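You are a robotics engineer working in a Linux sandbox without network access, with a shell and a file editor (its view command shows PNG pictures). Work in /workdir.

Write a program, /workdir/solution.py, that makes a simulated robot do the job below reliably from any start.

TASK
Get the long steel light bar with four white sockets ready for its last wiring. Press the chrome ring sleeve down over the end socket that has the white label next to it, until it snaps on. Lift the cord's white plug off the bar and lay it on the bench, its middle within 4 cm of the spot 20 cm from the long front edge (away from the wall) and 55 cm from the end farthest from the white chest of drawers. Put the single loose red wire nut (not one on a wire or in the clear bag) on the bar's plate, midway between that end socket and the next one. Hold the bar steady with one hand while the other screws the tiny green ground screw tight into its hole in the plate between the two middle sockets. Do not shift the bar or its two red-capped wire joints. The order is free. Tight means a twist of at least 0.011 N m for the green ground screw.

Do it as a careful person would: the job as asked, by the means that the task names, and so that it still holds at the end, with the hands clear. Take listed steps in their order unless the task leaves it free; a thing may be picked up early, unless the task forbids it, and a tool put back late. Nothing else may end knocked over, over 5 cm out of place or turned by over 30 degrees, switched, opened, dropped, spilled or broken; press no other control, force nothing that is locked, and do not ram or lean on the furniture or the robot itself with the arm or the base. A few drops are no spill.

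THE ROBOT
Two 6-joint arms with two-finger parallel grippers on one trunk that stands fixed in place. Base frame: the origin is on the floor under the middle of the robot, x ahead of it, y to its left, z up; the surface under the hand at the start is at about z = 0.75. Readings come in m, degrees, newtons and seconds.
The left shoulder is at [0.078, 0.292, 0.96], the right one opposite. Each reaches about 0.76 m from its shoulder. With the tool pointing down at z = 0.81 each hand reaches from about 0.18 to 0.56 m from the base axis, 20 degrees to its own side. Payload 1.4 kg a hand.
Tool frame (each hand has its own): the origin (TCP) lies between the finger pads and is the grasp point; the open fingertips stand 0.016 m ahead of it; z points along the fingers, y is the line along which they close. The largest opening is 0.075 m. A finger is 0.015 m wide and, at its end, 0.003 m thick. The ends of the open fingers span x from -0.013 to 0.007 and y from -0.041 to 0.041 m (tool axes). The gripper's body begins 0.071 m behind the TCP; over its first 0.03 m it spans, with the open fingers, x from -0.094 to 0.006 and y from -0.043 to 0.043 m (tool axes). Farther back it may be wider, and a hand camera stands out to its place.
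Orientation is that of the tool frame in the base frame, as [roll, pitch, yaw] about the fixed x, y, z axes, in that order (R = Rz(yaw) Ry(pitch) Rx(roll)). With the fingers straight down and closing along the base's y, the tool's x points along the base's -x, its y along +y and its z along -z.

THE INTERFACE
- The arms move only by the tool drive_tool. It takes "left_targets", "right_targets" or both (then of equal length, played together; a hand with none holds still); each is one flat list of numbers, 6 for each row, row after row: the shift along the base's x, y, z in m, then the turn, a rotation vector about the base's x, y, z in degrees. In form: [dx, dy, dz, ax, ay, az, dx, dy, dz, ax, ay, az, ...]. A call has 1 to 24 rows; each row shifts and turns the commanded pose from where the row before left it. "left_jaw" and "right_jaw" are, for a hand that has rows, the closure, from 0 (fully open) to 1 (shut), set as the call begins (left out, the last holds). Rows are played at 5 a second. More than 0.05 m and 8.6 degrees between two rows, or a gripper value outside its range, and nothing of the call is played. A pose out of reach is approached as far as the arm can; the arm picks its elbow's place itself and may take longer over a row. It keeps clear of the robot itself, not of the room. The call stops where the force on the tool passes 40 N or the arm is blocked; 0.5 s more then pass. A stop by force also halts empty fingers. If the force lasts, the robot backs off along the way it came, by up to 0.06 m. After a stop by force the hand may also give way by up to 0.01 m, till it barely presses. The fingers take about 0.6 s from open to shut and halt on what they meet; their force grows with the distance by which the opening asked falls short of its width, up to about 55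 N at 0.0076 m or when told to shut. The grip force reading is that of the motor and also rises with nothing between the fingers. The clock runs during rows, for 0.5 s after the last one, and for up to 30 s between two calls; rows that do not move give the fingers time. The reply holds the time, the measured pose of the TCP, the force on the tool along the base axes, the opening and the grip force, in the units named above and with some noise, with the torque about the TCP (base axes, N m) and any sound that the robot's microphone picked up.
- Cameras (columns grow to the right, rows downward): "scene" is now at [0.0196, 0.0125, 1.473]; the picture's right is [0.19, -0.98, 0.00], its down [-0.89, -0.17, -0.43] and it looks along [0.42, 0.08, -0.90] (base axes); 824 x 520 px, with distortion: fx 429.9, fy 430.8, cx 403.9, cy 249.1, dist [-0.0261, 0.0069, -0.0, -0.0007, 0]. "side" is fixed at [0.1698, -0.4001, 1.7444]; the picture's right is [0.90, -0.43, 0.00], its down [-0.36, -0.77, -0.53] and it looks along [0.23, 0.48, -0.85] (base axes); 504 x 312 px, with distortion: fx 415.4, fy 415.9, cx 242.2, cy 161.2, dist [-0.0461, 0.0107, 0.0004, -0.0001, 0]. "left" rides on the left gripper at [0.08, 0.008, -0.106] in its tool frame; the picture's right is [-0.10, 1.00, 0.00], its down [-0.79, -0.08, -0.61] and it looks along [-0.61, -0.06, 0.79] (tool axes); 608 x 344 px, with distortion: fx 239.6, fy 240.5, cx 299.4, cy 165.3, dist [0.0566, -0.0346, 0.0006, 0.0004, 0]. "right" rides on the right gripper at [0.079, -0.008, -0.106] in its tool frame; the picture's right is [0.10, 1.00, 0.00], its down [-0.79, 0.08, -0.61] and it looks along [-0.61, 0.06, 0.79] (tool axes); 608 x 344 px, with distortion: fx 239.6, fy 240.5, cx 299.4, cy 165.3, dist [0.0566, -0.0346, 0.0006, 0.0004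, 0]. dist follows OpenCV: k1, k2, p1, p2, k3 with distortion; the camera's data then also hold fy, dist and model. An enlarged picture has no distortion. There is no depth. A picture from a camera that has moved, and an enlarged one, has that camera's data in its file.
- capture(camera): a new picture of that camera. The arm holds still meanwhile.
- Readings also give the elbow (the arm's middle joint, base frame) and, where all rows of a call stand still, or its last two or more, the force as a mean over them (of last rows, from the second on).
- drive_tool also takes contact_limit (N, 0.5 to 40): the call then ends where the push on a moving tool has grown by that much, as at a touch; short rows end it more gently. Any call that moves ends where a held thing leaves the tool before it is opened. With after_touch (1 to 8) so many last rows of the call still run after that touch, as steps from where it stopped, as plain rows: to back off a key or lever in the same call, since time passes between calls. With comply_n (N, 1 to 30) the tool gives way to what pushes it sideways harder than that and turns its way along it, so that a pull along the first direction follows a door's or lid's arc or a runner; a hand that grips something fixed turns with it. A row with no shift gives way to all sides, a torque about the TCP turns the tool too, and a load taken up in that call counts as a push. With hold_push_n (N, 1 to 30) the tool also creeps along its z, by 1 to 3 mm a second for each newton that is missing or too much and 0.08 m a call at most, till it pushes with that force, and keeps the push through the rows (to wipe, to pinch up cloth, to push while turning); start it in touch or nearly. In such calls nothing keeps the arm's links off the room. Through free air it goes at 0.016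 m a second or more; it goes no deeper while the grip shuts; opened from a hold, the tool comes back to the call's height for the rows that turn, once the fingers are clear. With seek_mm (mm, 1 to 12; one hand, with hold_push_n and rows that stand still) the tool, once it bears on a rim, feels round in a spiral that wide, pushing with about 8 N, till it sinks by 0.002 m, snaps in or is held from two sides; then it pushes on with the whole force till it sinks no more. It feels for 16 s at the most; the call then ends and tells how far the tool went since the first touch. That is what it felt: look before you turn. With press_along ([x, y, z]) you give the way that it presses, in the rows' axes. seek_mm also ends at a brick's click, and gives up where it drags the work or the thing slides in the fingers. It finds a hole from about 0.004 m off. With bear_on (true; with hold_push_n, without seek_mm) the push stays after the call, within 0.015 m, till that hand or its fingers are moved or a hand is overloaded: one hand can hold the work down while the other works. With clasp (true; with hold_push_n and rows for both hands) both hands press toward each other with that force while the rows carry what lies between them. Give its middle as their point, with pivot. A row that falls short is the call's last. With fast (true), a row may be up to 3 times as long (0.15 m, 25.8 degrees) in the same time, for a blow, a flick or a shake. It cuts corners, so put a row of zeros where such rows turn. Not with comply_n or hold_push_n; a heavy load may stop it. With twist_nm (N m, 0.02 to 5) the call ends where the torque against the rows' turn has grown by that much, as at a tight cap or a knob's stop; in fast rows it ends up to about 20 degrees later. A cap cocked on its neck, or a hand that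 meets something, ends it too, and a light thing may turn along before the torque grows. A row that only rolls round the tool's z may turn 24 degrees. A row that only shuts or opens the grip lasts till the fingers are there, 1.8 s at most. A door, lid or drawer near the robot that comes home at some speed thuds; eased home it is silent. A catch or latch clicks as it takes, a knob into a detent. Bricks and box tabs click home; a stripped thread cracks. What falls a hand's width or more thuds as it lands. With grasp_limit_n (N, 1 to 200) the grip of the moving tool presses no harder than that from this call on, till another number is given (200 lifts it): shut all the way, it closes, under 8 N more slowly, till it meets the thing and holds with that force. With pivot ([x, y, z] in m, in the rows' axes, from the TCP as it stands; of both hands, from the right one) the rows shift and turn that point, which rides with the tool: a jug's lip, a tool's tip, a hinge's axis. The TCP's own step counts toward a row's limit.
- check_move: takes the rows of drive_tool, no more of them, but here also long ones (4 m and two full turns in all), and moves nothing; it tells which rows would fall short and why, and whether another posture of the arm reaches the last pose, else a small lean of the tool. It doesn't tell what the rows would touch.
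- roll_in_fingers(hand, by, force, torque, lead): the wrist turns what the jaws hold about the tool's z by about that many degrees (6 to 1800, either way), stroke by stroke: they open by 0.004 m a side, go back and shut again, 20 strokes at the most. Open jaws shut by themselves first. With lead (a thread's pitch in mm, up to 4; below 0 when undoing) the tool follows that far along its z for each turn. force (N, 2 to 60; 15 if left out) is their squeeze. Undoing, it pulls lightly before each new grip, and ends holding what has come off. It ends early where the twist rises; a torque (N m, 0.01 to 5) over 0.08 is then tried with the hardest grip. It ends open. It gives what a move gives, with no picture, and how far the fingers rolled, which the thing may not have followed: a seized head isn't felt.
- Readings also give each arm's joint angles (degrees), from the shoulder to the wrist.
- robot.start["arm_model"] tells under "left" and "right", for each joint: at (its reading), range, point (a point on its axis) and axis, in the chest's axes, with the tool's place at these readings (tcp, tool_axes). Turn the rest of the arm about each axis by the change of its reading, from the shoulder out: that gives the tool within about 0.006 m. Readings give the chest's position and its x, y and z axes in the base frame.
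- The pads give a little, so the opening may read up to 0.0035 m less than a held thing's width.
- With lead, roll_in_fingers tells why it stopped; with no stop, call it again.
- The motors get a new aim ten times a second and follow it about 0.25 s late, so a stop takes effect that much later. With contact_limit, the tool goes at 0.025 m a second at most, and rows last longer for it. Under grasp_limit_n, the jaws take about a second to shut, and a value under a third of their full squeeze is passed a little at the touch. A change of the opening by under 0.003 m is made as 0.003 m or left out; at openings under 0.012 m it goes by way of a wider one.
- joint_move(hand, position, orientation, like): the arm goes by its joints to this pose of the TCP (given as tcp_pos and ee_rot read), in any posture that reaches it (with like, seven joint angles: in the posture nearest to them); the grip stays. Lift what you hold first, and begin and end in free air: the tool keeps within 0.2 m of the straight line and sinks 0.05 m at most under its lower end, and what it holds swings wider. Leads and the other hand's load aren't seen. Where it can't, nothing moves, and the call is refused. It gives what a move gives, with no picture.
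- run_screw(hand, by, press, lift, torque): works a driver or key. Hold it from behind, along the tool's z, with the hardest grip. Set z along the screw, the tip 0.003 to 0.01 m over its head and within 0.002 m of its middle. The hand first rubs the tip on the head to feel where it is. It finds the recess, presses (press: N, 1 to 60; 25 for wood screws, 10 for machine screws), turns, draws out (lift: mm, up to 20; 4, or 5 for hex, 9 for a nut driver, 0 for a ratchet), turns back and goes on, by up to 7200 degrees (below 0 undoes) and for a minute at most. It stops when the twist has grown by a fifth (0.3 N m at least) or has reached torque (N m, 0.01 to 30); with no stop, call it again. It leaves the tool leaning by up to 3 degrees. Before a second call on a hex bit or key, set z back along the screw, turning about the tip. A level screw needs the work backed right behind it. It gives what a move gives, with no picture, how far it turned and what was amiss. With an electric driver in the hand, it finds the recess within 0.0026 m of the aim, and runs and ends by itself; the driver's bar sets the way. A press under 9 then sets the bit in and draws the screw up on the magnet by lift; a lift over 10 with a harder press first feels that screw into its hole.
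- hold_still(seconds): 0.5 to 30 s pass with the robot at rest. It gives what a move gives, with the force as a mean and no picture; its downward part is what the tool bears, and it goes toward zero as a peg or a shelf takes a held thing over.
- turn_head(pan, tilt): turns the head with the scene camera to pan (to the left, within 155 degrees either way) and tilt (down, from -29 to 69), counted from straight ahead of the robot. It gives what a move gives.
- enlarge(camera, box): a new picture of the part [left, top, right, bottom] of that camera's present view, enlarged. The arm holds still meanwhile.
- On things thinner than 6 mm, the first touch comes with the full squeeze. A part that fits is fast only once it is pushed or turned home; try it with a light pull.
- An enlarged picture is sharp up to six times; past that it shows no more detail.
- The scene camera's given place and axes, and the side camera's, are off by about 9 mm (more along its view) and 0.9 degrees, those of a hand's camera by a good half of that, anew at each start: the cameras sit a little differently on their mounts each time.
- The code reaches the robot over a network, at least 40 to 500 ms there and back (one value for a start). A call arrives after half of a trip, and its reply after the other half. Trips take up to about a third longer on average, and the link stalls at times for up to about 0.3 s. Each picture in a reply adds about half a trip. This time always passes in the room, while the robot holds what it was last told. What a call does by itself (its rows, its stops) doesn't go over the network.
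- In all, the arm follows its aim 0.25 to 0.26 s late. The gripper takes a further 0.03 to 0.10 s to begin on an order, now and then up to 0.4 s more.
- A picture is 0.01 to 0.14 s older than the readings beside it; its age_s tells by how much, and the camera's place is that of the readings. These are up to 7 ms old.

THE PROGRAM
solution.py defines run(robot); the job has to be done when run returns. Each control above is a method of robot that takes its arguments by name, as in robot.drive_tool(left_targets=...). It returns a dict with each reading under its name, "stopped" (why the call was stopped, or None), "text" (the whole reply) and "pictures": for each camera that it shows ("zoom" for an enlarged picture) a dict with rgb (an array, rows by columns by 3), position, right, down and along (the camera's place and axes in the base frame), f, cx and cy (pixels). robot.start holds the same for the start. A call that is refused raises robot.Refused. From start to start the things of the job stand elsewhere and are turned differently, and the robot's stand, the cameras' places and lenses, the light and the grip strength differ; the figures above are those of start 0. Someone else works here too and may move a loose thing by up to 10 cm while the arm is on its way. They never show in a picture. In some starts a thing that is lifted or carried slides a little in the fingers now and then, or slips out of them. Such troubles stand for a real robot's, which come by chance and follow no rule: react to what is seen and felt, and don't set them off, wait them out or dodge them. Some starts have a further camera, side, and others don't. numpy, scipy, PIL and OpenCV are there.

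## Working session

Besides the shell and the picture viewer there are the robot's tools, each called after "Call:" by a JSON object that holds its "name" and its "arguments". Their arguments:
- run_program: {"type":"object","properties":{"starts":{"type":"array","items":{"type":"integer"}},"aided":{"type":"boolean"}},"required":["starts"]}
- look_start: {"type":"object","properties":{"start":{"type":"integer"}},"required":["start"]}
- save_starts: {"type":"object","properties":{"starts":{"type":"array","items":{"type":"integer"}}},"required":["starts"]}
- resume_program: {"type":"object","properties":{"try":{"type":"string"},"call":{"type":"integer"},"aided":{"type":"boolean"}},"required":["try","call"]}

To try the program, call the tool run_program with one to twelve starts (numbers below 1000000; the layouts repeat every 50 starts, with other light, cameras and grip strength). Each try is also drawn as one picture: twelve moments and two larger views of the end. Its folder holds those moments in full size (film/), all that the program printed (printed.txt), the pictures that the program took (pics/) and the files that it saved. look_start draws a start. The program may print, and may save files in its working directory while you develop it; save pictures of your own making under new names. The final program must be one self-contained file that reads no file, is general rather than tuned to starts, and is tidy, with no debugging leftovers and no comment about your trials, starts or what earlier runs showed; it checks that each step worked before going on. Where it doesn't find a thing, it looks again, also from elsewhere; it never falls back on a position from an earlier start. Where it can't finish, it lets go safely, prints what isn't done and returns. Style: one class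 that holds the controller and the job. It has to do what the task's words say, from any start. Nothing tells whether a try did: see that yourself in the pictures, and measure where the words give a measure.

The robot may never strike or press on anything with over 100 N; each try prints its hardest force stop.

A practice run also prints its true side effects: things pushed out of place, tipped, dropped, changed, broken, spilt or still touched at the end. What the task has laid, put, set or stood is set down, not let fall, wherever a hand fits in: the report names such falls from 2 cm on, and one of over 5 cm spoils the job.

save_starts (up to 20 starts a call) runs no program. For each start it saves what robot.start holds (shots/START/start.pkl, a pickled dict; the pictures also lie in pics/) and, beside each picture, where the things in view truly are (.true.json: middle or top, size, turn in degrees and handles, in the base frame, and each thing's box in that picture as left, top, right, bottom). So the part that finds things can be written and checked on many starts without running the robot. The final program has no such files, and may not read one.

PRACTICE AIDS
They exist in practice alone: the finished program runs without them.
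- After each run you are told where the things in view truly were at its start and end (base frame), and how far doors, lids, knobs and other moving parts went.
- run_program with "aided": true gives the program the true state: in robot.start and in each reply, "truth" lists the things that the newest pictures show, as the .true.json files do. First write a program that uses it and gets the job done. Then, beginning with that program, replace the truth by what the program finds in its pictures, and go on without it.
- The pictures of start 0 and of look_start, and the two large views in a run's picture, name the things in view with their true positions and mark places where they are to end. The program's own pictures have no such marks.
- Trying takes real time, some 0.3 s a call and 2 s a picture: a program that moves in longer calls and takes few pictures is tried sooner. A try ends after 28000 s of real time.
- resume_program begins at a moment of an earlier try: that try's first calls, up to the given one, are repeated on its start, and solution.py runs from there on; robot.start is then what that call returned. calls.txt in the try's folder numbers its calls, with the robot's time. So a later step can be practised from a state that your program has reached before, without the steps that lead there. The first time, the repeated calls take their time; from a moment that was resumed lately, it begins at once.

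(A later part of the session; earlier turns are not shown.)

```bash
cd /workdir; awk '/> start_screw/,/MARK screw/' runs/039_start3/log.txt | grep -v '^>' | sed 's/ L tip//; s/None //; s/left //' | cut -c1-190 | awk 'NR<=48 || !/release|locate/' | head -120; python t15.py 39 2 3 6 | grep bar
```

```text
< withdraw @108-108 [-390.6 -161.3  201.9] yaw 114 lean 0 w 42.2 Fz -0.6 
  locate#27  102 0.57 tw [-0.7 -0.8 -0.4] [0.1 0.6 0.2] tip [-140.9   76.3   55. ] 1.5
  speck#28 [-142.3   80.1    6. ]
< settle @114-118 True [-140.5   80.5   23.3] yaw -31 lean 6 w 15.8 Fz 1.5 miss [ 1.1 -0.4 -0.1]
  locate#29  106 0.67 tw [-0.   0.5  3.1] [-0.1 -0.2  0. ] tip [-141.    82.    20.1] 1.5
  speck#30 [-145.1   79.9    6. ]
< settle @120-126 True [-143.6   80.2   11.7] yaw -31 lean 5 w 15.8 Fz 1.7 miss [ 1.  -0.1  0.4]
< close_in @108-126 [-143.6   80.2   11.7] yaw -31 lean 5 w 15.8 Fz 1.7 at [-145.1   79.9    6. ] truth [([-143, 78, 3], -90.0, 0)]
  fit#31 screw 73 0.76 [-143.9   79.3    7.5] yaw 114 tilt 0
< measure_screw @126-127  [-144.4   82.1   11.2] yaw -31 lean 5 w 15.8 Fz 1.7 in tool [-1.7 -2.5 19.5] pitch -0 roll 5 truth ([-143, 78, 3], -90.0, 0)
< lower @127-134 -0.4 [-142.4   78.5    5.2] yaw -31 lean 5 w 15.8 Fz 1.8 miss [-0.  -0.2 -0.4]
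  fit#32 screw 79 0.82 [-142.5   78.8    7.6] yaw 114 tilt 0
< measure_screw @135-136  [-143.6   80.1    5.1] yaw -31 lean 5 w 15.8 Fz 1.4 in tool [-1.7 -0.4 13.4] pitch -1 roll 5 truth ([-143, 78, 3], -90.0, 0)
< rise @136-139 [-144.4   77.5    9.7] yaw -31 lean 4 w 15.8 Fz -0.8 
< lower @139-152 -0.2 [-141.6   77.6    5.5] yaw -31 lean 5 w 15.8 Fz 1.0 miss [-0.4  0.3 -0.2]
  fit#33 screw 81 0.84 [-142.4   78.8    8. ] yaw 113 tilt 0
< measure_screw @153-154  [-142.4   79.2    5.1] yaw -31 lean 5 w 15.8 Fz 2.1 in tool [-0.2 -0.  13.1] pitch -1 roll 5 truth ([-143, 78, 3], -90.0, 0)
< grip @154-155 [-141.3   77.9    5.4] yaw -30 lean 5 w 7.3 Fz 0.6 
< pick_screw @108-155  [-141.3   77.9    5.4] yaw -30 lean 5 w 7.3 Fz 0.6 ([-143, 79, 4], -90.0, 3) held [ 1.4  0.  13.5] pitch -1
< rise @155-158 [-141.3   76.2   10.5] yaw -30 lean 4 w 7.3 Fz -1.2 
< withdraw @155-159 [-141.4   77.1   31.8] yaw -30 lean 7 w 7.3 Fz -1.4 
  fit#34 screw 51 0.88 [-142.1   78.7   34.9] yaw -6 tilt 5
< measure_screw @159-160  [-142.1   79.1   31.3] yaw -30 lean 7 w 7.3 Fz -1.4 in tool [-0.3  0.1 12.3] pitch -1 roll 2 truth ([-142, 77, 30], -91.0, 5)
< withdraw @162-162 [-14.4  45.5  44.9] yaw 116 lean 19 w 7.3 Fz 1.2 
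  locate#35  207 0.54 tw [-2.3 -4.2  0.7] [0.5 0.2 0. ] tip [-25.1  -6.9  34.3] 1.5
  fit#36 screw 49 0.86 [-23.4 -10.5  27. ] yaw 137 tilt 2
< measure_screw @165-166  [-23.3 -10.4  23.1] yaw 114 lean 2 w 7.3 Fz 1.0 in tool [-0.1  0.1 12. ] pitch -1 roll 1 truth ([-23, -8, 22], 53.0, 3)
  locate#37  193 0.51 tw [-0.1  0.1 -0.1] [ 0.1 -0.   0. ] tip [-23.3 -10.3  23.1] 2.1
< settle @167-169 True [-24.7 -11.8  13.9] yaw 114 lean 2 w 7.3 Fz 1.9 miss [-0.6  0.6  0.9]
  locate#38  203 0.56 tw [-0.  -0.2 -0.1] [ 0. -0. -0.] tip [-23.9 -12.   13.8] 1.6
< lower @170-178 -1.3 [-23.8 -11.5   7.3] yaw 114 lean 2 w 7.3 Fz 0.2 miss [-0.2 -0.2 -1.3]
  locate#39  197 0.56 tw [-0.1  0.3 -0.1] [ 0. -0.  0.] tip [-22.8 -11.8   7.1] 1.8
< lower @179-181 -0.1 [-24.3 -11.8   6.5] yaw 114 lean 2 w 6.9 Fz 1.2 miss [-0.6  0.3 -0.1]
  locate#40  191 0.54 tw [2.  0.4 0.2] [-0.  -0.2 -0.2] tip [-23.4 -14.3   6.3] 1.6
< lower @182-242 1.2 [-23.6 -11.4   6.2] yaw 114 lean 4 w 6.6 Fz 3.6 miss [-0.3 -0.3  1.2]
< turn_screw @243-244 [-24.9 -13.6   5.6] yaw 100 lean 3 w 6.6 Fz 4.9 ([-24, -9, 5], 17.0, 3)
< thread_holds @244-252 True [-23.1  -8.2   6.4] yaw 100 lean 2 w 6.6 Fz -0.4 ([-23, -5, 5], 17.0, 5)
< start_screw @108-252 [-23.1  -8.2   6.4] yaw 100 lean 2 w 6.6 Fz -0.4 
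< release @252-253 [-19.3  -1.    6.8] yaw 100 lean 1 w 18.5 Fz 0.7 
  locate#41  195 0.58 tw [ 4.9  1.1 -0. ] [-0.1 -0.1 -0.7] tip [-22.2 -19.6   4.3] 2.1
< lower @256-280 0.4 [-23.4 -10.6   3.9] yaw 109 lean 3 w 18.5 Fz 4.5 miss [ 0.6 -0.4  0.4]
< grip @280-281 [-25.1 -12.2   3.7] yaw 108 lean 3 w 6.6 Fz 5.0 
< turn_screw @281-282 [-23.6 -13.9   3.8] yaw 47 lean 3 w 6.6 Fz 4.3 ([-24, -6, 5], -38.0, 2)
< release @282-283 [-25.5 -12.    4.1] yaw 47 lean 3 w 17.5 Fz 6.5 
  locate#42  194 0.6 tw [-0.3  0.2  0. ] [0.  0.1 0.1] tip [-17.5  -9.    9.6] 1.5
< lower @286-316 0.4 [-23.7 -11.5   3.9] yaw 108 lean 2 w 17.5 Fz 4.6 miss [-0.3 -0.1  0.4]
< grip @316-317 [-24.4 -12.1   3.9] yaw 107 lean 2 w 7.3 Fz 3.5 
< turn_screw @317-318 [-23.4 -13.1   3.5] yaw 47 lean 2 w 7.3 Fz 2.7 ([-24, -5, 5], -69.0, 1)
< lower @322-342 0.4 [-23.8 -10.8   3.9] yaw 107 lean 2 w 18.5 Fz 2.7 miss [0.4 0.  0.4]
< grip @342-343 [-24.1 -10.4   3.9] yaw 107 lean 2 w 7.6 Fz 2.0 
< turn_screw @343-344 [-21.8 -11.8   3.9] yaw 47 lean 3 w 7.6 Fz 3.4 ([-24, -5, 5], -131.0, 0)
< lower @348-382 0.4 [-23.3 -10.7   4. ] yaw 107 lean 4 w 18.5 Fz 2.9 miss [ 0.6 -0.5  0.4]
< grip @382-383 [-23.6 -12.5   3.9] yaw 108 lean 4 w 7.3 Fz 3.6 
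< turn_screw @383-384 [-21.8 -13.8   3.6] yaw 47 lean 5 w 6.9 Fz 2.9 ([-24, -6, 4], 153.0, 3)
< lower @388-407 0.7 [-24.3 -10.4   4.2] yaw 107 lean 2 w 18.2 Fz 1.5 miss [0.7 0.5 0.7]
< grip @407-408 [-24.  -11.5   3.9] yaw 107 lean 2 w 6.9 Fz 1.3 
< turn_screw @408-409 [-21.6 -12.9   3.8] yaw 47 lean 2 w 6.9 Fz 2.2 ([-25, -6, 4], 82.0, 1)
< lower @413-437 0.3 [-23.5 -10.4   3.9] yaw 108 lean 3 w 17.8 Fz 1.4 miss [ 0.8 -0.3  0.3]
< grip @437-438 [-23.9 -11.7   4. ] yaw 108 lean 3 w 6.6 Fz 1.8 
< turn_screw @438-439 [-21.4 -13.    3.8] yaw 47 lean 3 w 6.6 Fz 0.8 ([-25, -5, 4], 22.0, 1)
< lower @443-465 0.5 [-24.  -10.4   4. ] yaw 108 lean 3 w 18.5 Fz 0.7 miss [0.7 0.2 0.5]
< grip @465-466 [-24.8 -11.5   4. ] yaw 108 lean 3 w 6.6 Fz 0.6 
< turn_screw @466-467 [-22.6 -12.8   3.9] yaw 47 lean 3 w 6.6 Fz 1.2 ([-25, -6, 4], -38.0, 2)
< lower @471-493 0.2 [-23.3 -10.3   3.7] yaw 108 lean 2 w 17.5 Fz 2.4 miss [ 0.9 -0.4  0.2]
< grip @493-494 [-24.9 -10.8   3.8] yaw 108 lean 2 w 6.3 Fz 2.4 
< turn_screw @494-495 [-21.9 -12.7   3.5] yaw 47 lean 2 w 6.3 Fz 2.4 ([-25, -5, 4], -97.0, 0)
< lower @499-519 -0.1 [-23.1 -10.4   3.4] yaw 108 lean 2 w 18.5 Fz 2.0 miss [ 0.9 -0.6 -0.1]
< grip @519-520 [-24.2 -11.3   3.9] yaw 107 lean 2 w 6.6 Fz 1.3 
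< turn_screw @520-521 [-21.9 -12.8   3.8] yaw 47 lean 2 w 6.6 Fz 0.1 ([-25, -5, 4], -157.0, 3)
< lower @525-550 0.1 [-24.2 -10.8   3.6] yaw 107 lean 2 w 17.5 Fz 2.2 miss [0.3 0.4 0.1]
< grip @550-551 [-24.7 -10.    3.7] yaw 107 lean 2 w 6.3 Fz 2.8 
< turn_screw @551-552 [-20.7 -11.9   3.6] yaw 47 lean 3 w 6.3 Fz 1.2 ([-26, -5, 4], 143.0, 2)
< lower @556-581 0.2 [-23.4 -10.1   3.7] yaw 107 lean 3 w 18.5 Fz 1.4 miss [ 1.1 -0.3  0.2]
< grip @581-582 [-24.3 -11.3   4.2] yaw 107 lean 2 w 6.6 Fz 1.8 
< turn_screw @582-583 [-21.7 -12.6   4.2] yaw 47 lean 3 w 6.6 Fz 1.7 ([-26, -5, 4], 83.0, 1)
< lower @587-612 0.5 [-24.3 -13.6   4.1] yaw 107 lean 3 w 17.5 Fz 0.3 miss [-2.4  0.1  0.5]
< grip @612-613 [-23.9 -13.5   4.1] yaw 107 lean 3 w 6.3 Fz -0.1 
  !! call 614 stopped in row 8 (hand): the torque grew by the amount asked; the commanded pose is now the measured one | left joints allow a turn about the tool's z of: [130.0, -110.0] | sto
< turn_screw @613-615 stopped in row 8 (hand): the torque grew by the amount asked; the commanded pose is now the measured one [-23.1 -14.3   4. ] yaw 71 lean 3 w 6.3 Fz -0.1 ([-26, -5, 3], 
  !! call 616 stopped in row 3 (hand): the torque grew by the amount asked; the commanded pose is now the measured one | left joints allow a turn about the tool's z of: [120.0, -110.0] | sto
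< turn_screw @615-617 stopped in row 3 (hand): the torque grew by the amount asked; the commanded pose is now the measured one [-22.7 -14.5   4. ] yaw 67 lean 3 w 6.6 Fz 0.3 ([-26, -5, 3], 4
< tighten_screw @252-618 [-23.  -14.4   4. ] yaw 67 lean 3 w 18.5 Fz 0.0 
< rise @618-621 [-21.9 -13.2  15.5] yaw 67 lean 3 w 18.5 Fz -1.1 
  fit#54 screw 70 0.68 [-24.4 -13.3   8.1] yaw 136 tilt 0
< measure_screw @622-623  [-23.2 -11.4  15.7] yaw 67 lean 3 w 18.5 Fz -1.1 in tool [ 2.5  0.4 23.5] pitch -3 roll -0 truth ([-26, -5, 3], 52.0, 0)
< rise @623-625 [-23.2 -11.   22. ] yaw 67 lean 2 w 18.5 Fz -0.2 
< withdraw @623-626 [-25.1 -14.3  58.6] yaw 67 lean 7 w 18.5 Fz -1.0 
< rise @627-638 R tip [183.7 -50.8   8.3] yaw 0 lean 1 w 15.8 Fz -1.3 
< withdraw @627-639 R tip [184.3 -51.1  62.2] yaw 0 lean 5 w 15.8 Fz -0.9 
< drive_screw @86-639 False 1341s
it doesn't end up where it belongs
== MARK screw 639
2 bar 5:[0.0, 0.0, 0.0] 123:[-1.0, 0.0, 0.0] 167:[0.0, 0.0, 0.0] 174:[0.0, 1.0, 0.0] 270:[1.0, 1.0, 0.0] 277:[0.0, 1.0, 0.0] 352:[0.0, 2.0, 0.0] 355:[1.0, 2.0, 0.0] 359:[0.0, 2.0, 0.0] 360:[1.0, 2.0, 0.0] 501:[1.0, 3.0, 0.0] 545:[2.0, 3.0, 0.0] 613:[3.0, 4.0, 1.0] 624:[2.0, 4.0, 1.0]
3 bar 5:[0.0, 0.0, 0.0] 116:[0.0, 1.0, 0.0] 180:[2.0, 1.0, 0.0] 226:[3.0, 1.0, 0.0] 247:[4.0, 1.0, 0.0] 248:[5.0, 1.0, -1.0] 249:[6.0, 1.0, -1.0] 316:[6.0, 2.0, -1.0] 412:[6.0, 2.0, 0.0] 422:[6.0, 3.0, 0.0] 520:[7.0, 3.0, 0.0] 558:[7.0, 4.0, 0.0] 627:[8.0, 5.0, 1.0] 637:[7.0, 5.0, 0.0]
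6 bar 5:[0.0, 0.0, 0.0] 121:[0.0, 1.0, 0.0] 294:[0.0, 2.0, 0.0] 325:[1.0, 2.0, 0.0] 420:[2.0, 3.0, 0.0] 524:[3.0, 3.0, 0.0] 551:[3.0, 4.0, 0.0] 737:[3.0, 5.0, 0.0] 765:[3.0, 5.0, 1.0] 817:[4.0, 5.0, 1.0] 840:[3.0, 5.0, 1.0]
```

```bash
cd /workdir; ls; wc -l job.py; sed -n 1,480p job.py
```

```text
__pycache__
ba.py
ba2.pkl
ba2.py
ba7.pkl
barm.py
dev.py
dev_old.py
devlib.py
ed.py
fiterr.py
heavy
job.py
job_v1.py
ortho.py
pics
pl.py
res7.pkl
runs
shots
solution.py
start0
t1.py
t10.py
t11.py
t12.py
t13.py
t14.py
t15.py
t2.py
t3.py
t4.py
t5.py
t6.py
t7.py
t8.py
t9.py
tl.py
trk.py
v
1385 job.py
"""Gets the light bar ready for its last wiring: ground screw, chrome sleeve, plug and wire nut."""
from types import SimpleNamespace as Record

import cv2
import numpy as np
from scipy.spatial.transform import Rotation

MM = 0.001
UP = np.array([0.0, 0.0, 1.0])
STILL = np.zeros(6)

# The bench, and the plug's spot on it. The chest of drawers stands at its right end.
BENCH = 0.75
CLEAR = BENCH + 0.115
SPOT_FROM_FRONT = 0.20
SPOT_FROM_LEFT_END = 0.55

# The bar, in its own frame: x along it toward the label, z up from the bench.
SOCKETS = np.array([-217.5, -72.5, 72.5, 217.5]) * MM
SOCKET_TOP = 40.5 * MM
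PLATE = 1.5 * MM
GROUND_HOLE = np.array([-23.4 * MM, -12.6 * MM, PLATE])
LABEL = np.array([179 * MM, -27.65 * MM, PLATE])
FLANGE = np.array([185 * MM, -52.2 * MM, PLATE])
NUT_SPOT = np.array([SOCKETS[2:].mean(), -3 * MM, PLATE])
SLEEVE_SEAT = np.array([SOCKETS[3], 0, 21 * MM])
PAST_THE_LEADS = -27 * MM
STROKE = (108, 46)  # The hand's yaws on the bar between which the fingers clear the socket and the leads.

# The small parts.
SCREW_HEIGHT = 6 * MM
SLEEVE_RADIUS = 25 * MM
SLEEVE_HEIGHT = 22 * MM
NUT_RADIUS = 7 * MM
NUT_HEIGHT = 24 * MM
PLUG_MIDDLE = 8.5 * MM

# The gripper, in the tool's frame.
TIP = 16 * MM
PAD_FRONT = 5.5 * MM
PINCH = np.array([1.5 * MM, 0, TIP])
OPEN = 75 * MM
PAD_CORNERS = np.array([[PAD_FRONT, side * OPEN / 2, TIP] for side in (-1, 1)])
JOINTS = [0, 1, 3, 4, 5, 6]


class Failed(Exception):
    """A step can't be finished."""


class Slipped(Failed):
    """A thing isn't in the fingers where it should be."""


# ---------------------------------------------------------------- geometry

def rigid(place=(0, 0, 0), turn=np.eye(3)):
    pose = np.eye(4)
    pose[:3, :3], pose[:3, 3] = turn, place
    return pose


def spin(vector):
    return Rotation.from_rotvec(vector).as_matrix()


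def about_z(degrees):
    return spin(np.radians(degrees) * UP)


def rotvec(turn):
    return Rotation.from_matrix(turn).as_rotvec()


def put(pose, points):
    return np.asarray(points, float) @ pose[:3, :3].T + pose[:3, 3]


def heading(vector):
    return np.degrees(np.arctan2(vector[1], vector[0]))


def level(degrees):
    return about_z(degrees)[:, 0]


def wrap(degrees, period=360):
    return (degrees + period / 2) % period - period / 2


def size(vector):
    return float(np.linalg.norm(vector))


def motion(twist, pivot):
    """The rigid motion that turns about the pivot by twist[3:] and shifts by twist[:3]."""
    turn = spin(twist[3:])
    return rigid(pivot - turn @ pivot + twist[:3], turn)


def tool_at(tip, yaw, lean=0.0, toward=None):
    """The tool's pose with its fingertips at tip, its camera looking to yaw and its fingers leaning."""
    axis = np.cross(level(yaw if toward is None else toward), UP)
    turn = spin(np.radians(lean) * axis) @ about_z(yaw) @ np.diag([-1.0, 1.0, -1.0])
    return rigid(np.asarray(tip) - TIP * turn[:, 2], turn)


def tip_of(pose):
    return put(pose, TIP * UP)


def yaw_of(pose):
    return heading(-pose[:3, 0])


def forward(arm, angles):
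    """The tool's pose at these joint angles, and how it shifts and turns with each of them."""
    pose, points, axes = np.eye(4), [], []
    for point, axis, angle in zip(arm.points, arm.axes, angles - arm.zero):
        points.append(put(pose, point))
        axes.append(pose[:3, :3] @ axis)
        pose = pose @ motion(np.r_[0, 0, 0, angle * axis], point)
    pose = pose @ arm.home
    return pose, np.vstack([np.cross(axes, pose[:3, 3] - points).T, np.transpose(axes)])


def difference(goal, pose):
    return np.r_[goal[:3, 3] - pose[:3, 3], rotvec(goal[:3, :3] @ pose[:3, :3].T)]


def inverse(arm, goal, angles):
    """The joint angles that come nearest to the goal, and by how much they miss it."""
    scale = np.array([1, 1, 1, 0.3, 0.3, 0.3])
    for _ in range(40):
        pose, jacobian = forward(arm, angles)
        miss, jacobian = scale * difference(goal, pose), scale[:, None] * jacobian
        if size(miss) < 1e-6:
            break
        step = np.linalg.solve(jacobian.T @ jacobian + 1e-6 * np.eye(6), jacobian.T @ miss)
        angles = np.clip(angles + step * min(1, 0.3 / np.abs(step).max()), *arm.limits.T)
    return angles, size(miss)


# ---------------------------------------------------------------- pictures

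def make_view(picture):
    """A picture without distortion, with its camera's pose (x right, y down, z ahead)."""
    rgb, f, cx, cy = picture["rgb"], picture["f"], picture["cx"], picture["cy"]
    if "dist" in picture:
        lens = np.array([[f, 0, cx], [0, picture.get("fy", f), cy], [0, 0, 1]])
        ideal = np.array([[f, 0, cx], [0, f, cy], [0, 0, 1]])
        maps = cv2.initUndistortRectifyMap(lens, picture["dist"], None, ideal, rgb.shape[1::-1], cv2.CV_32FC1)
        rgb = cv2.remap(rgb, *maps, cv2.INTER_CUBIC, borderMode=cv2.BORDER_REPLICATE)
    axes = Rotation.from_matrix(np.transpose([picture[k] for k in ("right", "down", "along")])).as_matrix()
    return Record(rgb=rgb, f=f, centre=np.array([cx, cy]), pose=rigid(picture["position"], axes),
                  hidden=np.zeros(rgb.shape[:2], bool))


def project(view, points):
    local = (np.asarray(points) - view.pose[:3, 3]) @ view.pose[:3, :3]
    return view.centre + view.f * local[..., :2] / np.maximum(local[..., 2:], 1e-3)


def rays(view, pixels):
    flat = (np.asarray(pixels, float) - view.centre) / view.f
    return np.concatenate([flat, np.ones_like(flat[..., :1])], -1) @ view.pose[:3, :3].T


def on_level(view, pixels, z):
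    ray = rays(view, pixels)
    return view.pose[:3, 3] + ray * (z - view.pose[2, 3]) / np.minimum(ray[..., 2:], -1e-3)


def sample(image, pixels, method=cv2.INTER_LINEAR):
    pixels = pixels.astype(np.float32)
    return np.concatenate([cv2.remap(image, part, None, method)
                           for part in np.array_split(pixels, len(pixels) // 30000 + 1)])


def visible(view, pixels):
    inside = np.all((pixels > 2) & (pixels < np.array(view.hidden.shape[::-1]) - 3), -1)
    column, row = np.where(inside[..., None], pixels, 0).round().astype(int).T
    return inside & ~view.hidden[row, column].T


def gradients(view):
    """The slope of the picture's brightness, or of its tint (if it has one) where that is steeper."""
    def slope_of(image):
        return np.dstack([cv2.Sobel(image, cv2.CV_32F, 1, 0), cv2.Sobel(image, cv2.CV_32F, 0, 1)]) / 8

    slope = slope_of(cv2.GaussianBlur(np.sqrt(view.rgb.astype(np.float32).mean(2) + 4), (0, 0), 0.8))
    if hasattr(view, "tint"):
        tint = slope_of(view.tint)
        slope = np.where(np.linalg.norm(tint, axis=2, keepdims=True) > np.linalg.norm(slope, axis=2, keepdims=True),
                         tint, slope)
    slope[view.hidden] = 0
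    return slope


def doubled(vectors, floor=0.0):
    """Directions with their angle doubled, so that opposite ones agree; short ones fade out."""
    x, y = vectors[..., 0], vectors[..., 1]
    return np.stack([x * x - y * y, 2 * x * y], -1) / (x * x + y * y + floor ** 2 + 1e-12)[..., None]


# An outline is an array with a row for each edge point: its place, its tangent and its weight.

def circle(centre, radius, count, weight=1.0):
    angle = np.linspace(0, 2 * np.pi, count, endpoint=False) + 0.1
    out = np.c_[np.cos(angle), np.sin(angle), 0 * angle]
    return np.c_[centre + radius * out, np.cross(UP, out), np.full(count, weight)]


def polyline(corners, spacing, weight=1.0):
    rows = []
    for a, b in zip(np.array(corners[:-1], float), np.array(corners[1:], float)):
        count = max(1, round(size(b - a) / spacing))
        rows += [np.r_[a + (b - a) * (k + 0.5) / count, (b - a) / size(b - a), weight] for k in range(count)]
    return np.array(rows)


def placed(outline, pose):
    return np.c_[put(pose, outline[:, :3]), outline[:, 3:6] @ pose[:3, :3].T, outline[:, 6]]


def facing(outline, centre, eye):
    """Which points of a circle lie on the side that is turned to the eye."""
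    return ((outline[:, :2] - centre[:2]) * (eye[:2] - outline[:, :2])).sum(1) > 0


def wall_lines(foot, radius, heights, eye, weight):
    """The two outermost lines of an upright cylinder, as seen from the eye."""
    half = np.degrees(np.arccos(min(1, radius / size((eye - foot)[:2]))))
    return [polyline([foot + radius * level(heading(eye - foot) + side * half) + z * UP for z in heights], 5 * MM, weight)
            for side in (-1, 1)]


def bar_outline(pose, view):
    """The edges of the bar that the camera can see."""
    eye, parts = put(np.linalg.inv(pose), view.pose[:3, 3]), []
    for x in SOCKETS:
        top = np.array([x, 0, SOCKET_TOP])
        far, near = circle(top, 17 * MM, 28, 1.5), circle(top, 16.45 * MM, 28)
        parts += [far[~facing(far, top, eye)], near[facing(near, top, eye)], circle(top, 14.75 * MM, 28, 1.5)]
        parts += wall_lines(top * [1, 1, 0], 17.05 * MM, (8 * MM, 38 * MM), eye, 1.5)
    parts += [circle(GROUND_HOLE, 1.95 * MM, 10), circle([-2.3 * MM, 1.7 * MM, PLATE], 1.45 * MM, 8, 0.7)]
    label = [LABEL + [x * 25.4 * MM, y * 14.25 * MM, 0] for x, y in ((-1, -1), (1, -1), (1, 1), (-1, 1), (-1, -1))]
    parts.append(polyline(label, 5 * MM, 1.5))
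    for side in (-1, 1):
        foot = 0 if side * eye[1] > 52 * MM else PLATE
        for y, z, weight in ((52.2 * MM, 8.3 * MM, 0.9), (52 * MM, foot, 0.4)):
            parts.append(polyline([(x * MM, side * y, z) for x in (-241, 241)], 8 * MM, weight))
        parts.append(polyline([(side * 241 * MM, y * MM, PLATE) for y in (-45, 45)], 6.5 * MM))
        for x in (166, 169.7):
            parts.append(polyline([(side * x * MM, y * MM, PLATE) for y in (-8.5, 3.5)], 3 * MM))
    outline = np.vstack(parts)
    for x in SOCKETS:
        sight, socket = eye - outline[:, :3], [x, 0] - outline[:, :2]
        nearest = np.clip((socket * sight[:, :2]).sum(1) / (sight[:, :2] ** 2).sum(1),
                          0, np.maximum((SOCKET_TOP - outline[:, 2]) / sight[:, 2], 0))
        clear = np.linalg.norm(socket - nearest[:, None] * sight[:, :2], axis=1) > 16.5 * MM
        outline = outline[clear | (outline[:, 2] > SOCKET_TOP - MM)]
    return placed(outline, pose)


def screw_outline(pose, view):
    """The edges of the screw's hexagon head and washer; the pose is that of the middle of its top."""
    eye = put(np.linalg.inv(pose), view.pose[:3, 3])
    corners = [4.355 * MM * level(angle) for angle in range(30, 400, 60)]
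    foot = polyline([corner - 2.46 * MM * UP for corner in corners], 0.6 * MM, 0.5)
    washer = np.vstack([circle(-depth * MM * UP, 4.45 * MM, 40, 0.7) for depth in (2.46, 3.18)])
    turned_to_eye = (np.cross(foot[:, 3:6], UP) * (eye - foot[:, :3])).sum(1) > 0.2 * size(eye)
    return placed(np.vstack([polyline(corners, 0.6 * MM), foot[turned_to_eye],
                             washer[facing(washer, np.zeros(3), eye)]]), pose)


def sleeve_outline(pose, view):
    """The edges of the sleeve; the pose is that of the middle of its lower end."""
    eye, foot = put(np.linalg.inv(pose), view.pose[:3, 3]), np.zeros(3)
    outside, lip = circle(foot, SLEEVE_RADIUS, 60), circle(1.5 * MM * UP, SLEEVE_RADIUS - 2.2 * MM, 60, 0.5)
    rim = [circle(SLEEVE_HEIGHT * UP, SLEEVE_RADIUS - wall, 70, weight) for wall, weight in ((0.8 * MM, 1), (0, 0.7))]
    return placed(np.vstack([*rim, outside[facing(outside, foot, eye)], lip[~facing(lip, foot, eye)]]), pose)


def plug_outline(pose, view):
    """The edges of the plug as it lies flat; the pose is that of its middle, with x toward the prongs."""
    eye, lines = put(np.linalg.inv(pose), view.pose[:3, 3]) / MM, []
    for back, front, half, top in ((-7.8, 7, 10.3, 6.3), (7, 9, 11.4, 7.2), (-24, -8.5, 7.8, 4.8)):
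        lines.append([(back, half, top), (front, half, top), (front, -half, top), (back, -half, top)])
    lines.append([(-24, -7.8, 4.8), (-24, 7.8, 4.8)])
    lines += [[(x, -8.5, 5.6), (x, 8.5, 5.6)] for x in (-18.5, -15.2, -11.9)]
    prongs = [[(13, y, z), (24.5, y, z)] for y in (-6.35, 6.35) for z in (-3.2, 3.2) if z > 0 or abs(eye[1]) > 25]
    return placed(np.vstack([polyline(np.array(line) * MM, 1.5 * MM, 1 + (line in prongs))
                             for line in lines + prongs]), pose)


def nut_hull(pose, view):
    """The pixels round the wire nut; the pose is that of its middle, with z toward its closed end."""
    rims = [circle(z * NUT_HEIGHT / 2 * UP, radius, 16)[:, :3] for z, radius in ((-1, NUT_RADIUS), (1, 4.6 * MM))]
    return cv2.convexHull(project(view, put(pose, np.vstack(rims))).astype(np.float32))[:, 0]


def seen_edges(view, outline):
    """Where the outline's points lie in the picture, their normals there and their pixels per metre."""
    pixels = project(view, outline[:, :3])
    along = project(view, outline[:, :3] + 1e-4 * outline[:, 3:6]) - pixels
    length = np.linalg.norm(along, axis=1) + 1e-9
    return pixels, along[:, ::-1] * [-1, 1] / length[:, None], length * 1e4


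def moved_pixels(view, points, twists, pivot):
    """The points' pixels after each of these motions."""
    turns = (view.pose[:3, :3].T @ spin(twists[:, 3:])).astype(np.float32)
    origins = ((pivot + twists[:, :3] - view.pose[:3, 3]) @ view.pose[:3, :3]).astype(np.float32)
    local = (points - pivot).astype(np.float32) @ turns.transpose(0, 2, 1) + origins[:, None]
    return view.centre.astype(np.float32) + np.float32(view.f) * local[..., :2] / np.maximum(local[..., 2:], 1e-3)


def search(view, slope, outline, pivot, spread, count, random):
    """Anneals a swarm of guesses, in units of the spread, toward the best match of edge directions."""
    pixels, normals, scale = seen_edges(view, outline)
    near = np.flatnonzero(np.all((pixels > -40) & (pixels < np.array(slope.shape[1::-1]) + 40), 1))
    guesses = random.normal(size=(count, spread.shape[1]))
    guesses[0] = 0
    if len(near) < 8:
        return guesses[0]
    wanted = doubled(normals) * (outline[:, 6] * np.sqrt(scale / np.median(scale[near])))[:, None]
    directions, jitter = doubled(slope, 0.15), 0.35 * (6000 / max(count, 6000)) ** 0.3
    for blur, keep, children in ((4, 400, 10), (3, 200, 12), (2.2, 120, 16), (1.6, 60, 24), (1.1, 30, 30),
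                                 (0.8, 10, 60), (0.6, 1, 0)):
        used = random.permutation(near)[:max(120, 2000000 // len(guesses))]
        field = cv2.GaussianBlur(directions, (0, 0), blur)
        score = np.concatenate([
            np.einsum("npk,pk->n", sample(field, moved_pixels(view, outline[used, :3], part @ spread.T, pivot)),
                      wanted[used].astype(np.float32))
            for part in np.array_split(guesses, len(guesses) // 4000 + 1)])
        best = guesses[np.argsort(0.004 * (guesses ** 2).sum(1) - score / max(score.max(), 1e-6))[:keep]]
        young = np.repeat(best, children, 0)
        apart = best[random.integers(keep, size=len(young))] - best[random.integers(keep, size=len(young))]
        young += (0.25 * apart * random.random((len(young), 1))
                  + jitter * random.normal(size=young.shape) * random.random((len(young), 1)))
        guesses, jitter = np.vstack([best, young]), jitter * 0.6
    return guesses[0]


def nearest_edges(view, slope, outline, reach):
    """The picture's edge next to each point of the outline, sought along its normal."""
    pixels, normals, _ = seen_edges(view, outline)
    steps = np.arange(-reach, reach + 0.01, 0.25)
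    probes = sample(slope, pixels[:, None] + normals[:, None] * steps[:, None], cv2.INTER_CUBIC)
    across = np.abs((probes * normals[:, None]).sum(2))
    along = np.abs((probes * (normals[:, None, ::-1] * [1, -1])).sum(2))
    peak = (across > 2 * along) & (across > 0.05)
    peak[:, 1:-1] &= (across[:, 1:-1] >= across[:, :-2]) & (across[:, 1:-1] > across[:, 2:])
    peak[:, [0, -1]] = False
    strength = peak * np.sqrt(across) * np.exp(-0.5 * (steps / (0.7 * reach)) ** 2)
    shown = visible(view, pixels)
    return pixels + normals * steps[strength.argmax(1), None], normals, shown & peak.any(1), shown


def fit(view, outline, pivot, spread, random, count=6000, slack=1.0):
    """Moves the outline onto the picture's edges. The spread's columns are the twists it may make.

    Gives the motion, its information matrix, the count of points that match and their share of those in view.
    """
    slope = gradients(view)
    guess = search(view, slope, outline, pivot, spread, count, random) if count else np.zeros(spread.shape[1])
    information, matched, shown = np.zeros((6, 6)), 0, np.zeros(1)
    for reach in (3, 2, 1.5, 1.5):
        edges, normals, found, shown = nearest_edges(
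            view, slope, placed(outline, motion(spread @ guess, pivot)), reach * slack)
        if found.sum() < 6:
            break
        for _ in range(3):
            twists = spread @ guess + np.vstack([np.zeros(6), 1e-3 * np.eye(6)])
            gaps = ((moved_pixels(view, outline[found, :3], twists, pivot) - edges[found]) * normals[found]).sum(2)
            jacobian, gap = (gaps[1:] - gaps[0]).T / 1e-3, gaps[0]
            weight = outline[found, 6] / (1 + (gap / (0.5 * slack)) ** 2) / (0.7 * slack) ** 2
            information = jacobian.T @ (jacobian * weight[:, None])
            guess = guess - np.linalg.solve(spread.T @ information @ spread + np.eye(len(guess)),
                                            spread.T @ jacobian.T @ (weight * gap) + guess)
        matched = int((np.abs(gap) < 0.7 * slack).sum())
    return Record(twist=spread @ guess, motion=motion(spread @ guess, pivot), information=information,
                  matched=matched, share=matched / max(1, shown.sum()))


def level_grid(middle, reach, step, z):
    """Points on a level plane; rows run along y and columns along x."""
    x, y = np.meshgrid(*(np.arange(m - r, m + r, step) for m, r in zip(middle, reach)))
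    return np.dstack([x, y, np.full_like(x, z)])


def ring_response(view, grid, radii):
    """How well level circles of these radii round each grid point follow the picture's edges."""
    step = grid[0, 1, 0] - grid[0, 0, 0]
    pixels = project(view, grid)
    flat = Record(rgb=sample(view.rgb, pixels, cv2.INTER_CUBIC), hidden=~visible(view, pixels))
    directions = doubled(gradients(flat), 0.15)
    half = int(max(radii) / step) + 3
    offsets = np.dstack(np.meshgrid(*[np.arange(-half, half + 1.0)] * 2))
    band = sum(np.exp(-0.5 * (np.linalg.norm(offsets, axis=2) - radius / step) ** 2) for radius in radii)
    kernel = (doubled(offsets) * (band / band.sum())[..., None]).astype(np.float32)
    return sum(cv2.filter2D(directions[..., k], -1, kernel[..., k]) for k in range(2))


def find_bar(view, random):
    """The bar's pose from four rings in a row; its label and holes tell which way round it lies."""
    step = 2 * MM
    grid = level_grid((0.5, 0), (0.4, 0.7), step, BENCH + SOCKET_TOP)
    rings = cv2.dilate(np.clip(ring_response(view, grid, [16 * MM]), 0, 0.5), np.ones((3, 3)))
    guesses = []
    for yaw in np.arange(0, 180, 1.0):
        total = sum(cv2.warpAffine(rings, np.c_[np.eye(2), -x / step * level(yaw)[:2]], rings.shape[::-1])
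                    for x in SOCKETS)
        guesses.append((total.max(), yaw, grid[np.unravel_index(total.argmax(), total.shape)]))
    guesses.sort(key=lambda guess: -guess[0])
    best, tried = None, []
    for _, yaw, middle in guesses:
        if any(abs(wrap(yaw - other, 180)) < 6 and size(middle - place) < 0.03 for other, place in tried):
            continue
        tried.append((yaw, middle))
        poses = [rigid(middle - SOCKET_TOP * UP, about_z(yaw + way)) for way in (0, 180)]
        result = best_fit(view, bar_outline, poses, np.diag([4, 4, 8, 15, 15, 15]) * MM, random, 2000, 1)
        if best is None or result.matched > best.matched:
            best = result
        if len(tried) == 3:
            break
    return best


def blobs(mask):
    """The connected parts of a mask, the largest first, each as an array of its pixels."""
    count, labels = cv2.connectedComponents(mask.astype(np.uint8))
    areas = np.bincount(labels.ravel())
    order = sorted(range(1, count), key=lambda k: -areas[k])[:40]
    return [np.argwhere(labels == k)[:, ::-1].astype(float) for k in order]


def tint(view, colour):
    """How far each pixel leans to red, yellow or green, beyond the picture's own cast."""
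    r, g, b = np.moveaxis(cv2.GaussianBlur(view.rgb.astype(np.float32), (0, 0), 0.7 + view.f / 2000), 2, 0)
    more, less = {"red": (r, g), "yellow": (g, b), "green": (g, r)}[colour]
    lead = (more - less) / (more + less + 10)
    return (lead - np.median(lead)) * ~view.hidden


def flattened(view, image, grid):
    """The image as it falls on a level grid; zero where the camera doesn't see."""
    pixels = project(view, grid)
    return sample(image, pixels) * visible(view, pixels)


def peaks(score, count, apart):
    """The indices of the highest points of a map that lie some way apart."""
    tops = np.argwhere(score >= cv2.dilate(score, np.ones((2 * apart + 1,) * 2)))
    return [tuple(top) for top in tops[np.argsort(-score[tuple(tops.T)])[:count]]]


def best_fit(view, outline_of, poses, spread, random, count, slack):
    """Fits a thing's outline from each of these poses and gives the fit that matches most."""
    best = None
    for pose in poses:
        result = fit(view, outline_of(pose, view), pose[:3, 3], spread, random, count, slack)
        if best is None or result.matched > best.matched:
            best, best.pose = result, result.motion @ pose
    return best


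def find_sleeve(view, near, reach, random):
    """The sleeve's pose on the bench, or None."""
    grid = level_grid(near, (reach + 0.04,) * 2, 1.5 * MM, BENCH + SLEEVE_HEIGHT)
    rings = ring_response(view, grid, [SLEEVE_RADIUS - 0.4 * MM])
    poses = [rigid(grid[top] - SLEEVE_HEIGHT * UP) for top in peaks(rings, 3, 10)]
    best = best_fit(view, sleeve_outline, poses, np.diag([2, 2, 2, 10, 10, 0]) * MM, random, 2000, 1.5)
    return best.pose if best.matched > 70 and best.share > 0.44 else None


def find_plug(view, near, reach, random):
    """The pose of the plug, found by its two brass prongs, or None."""
    yellow = tint(view, "yellow")
```

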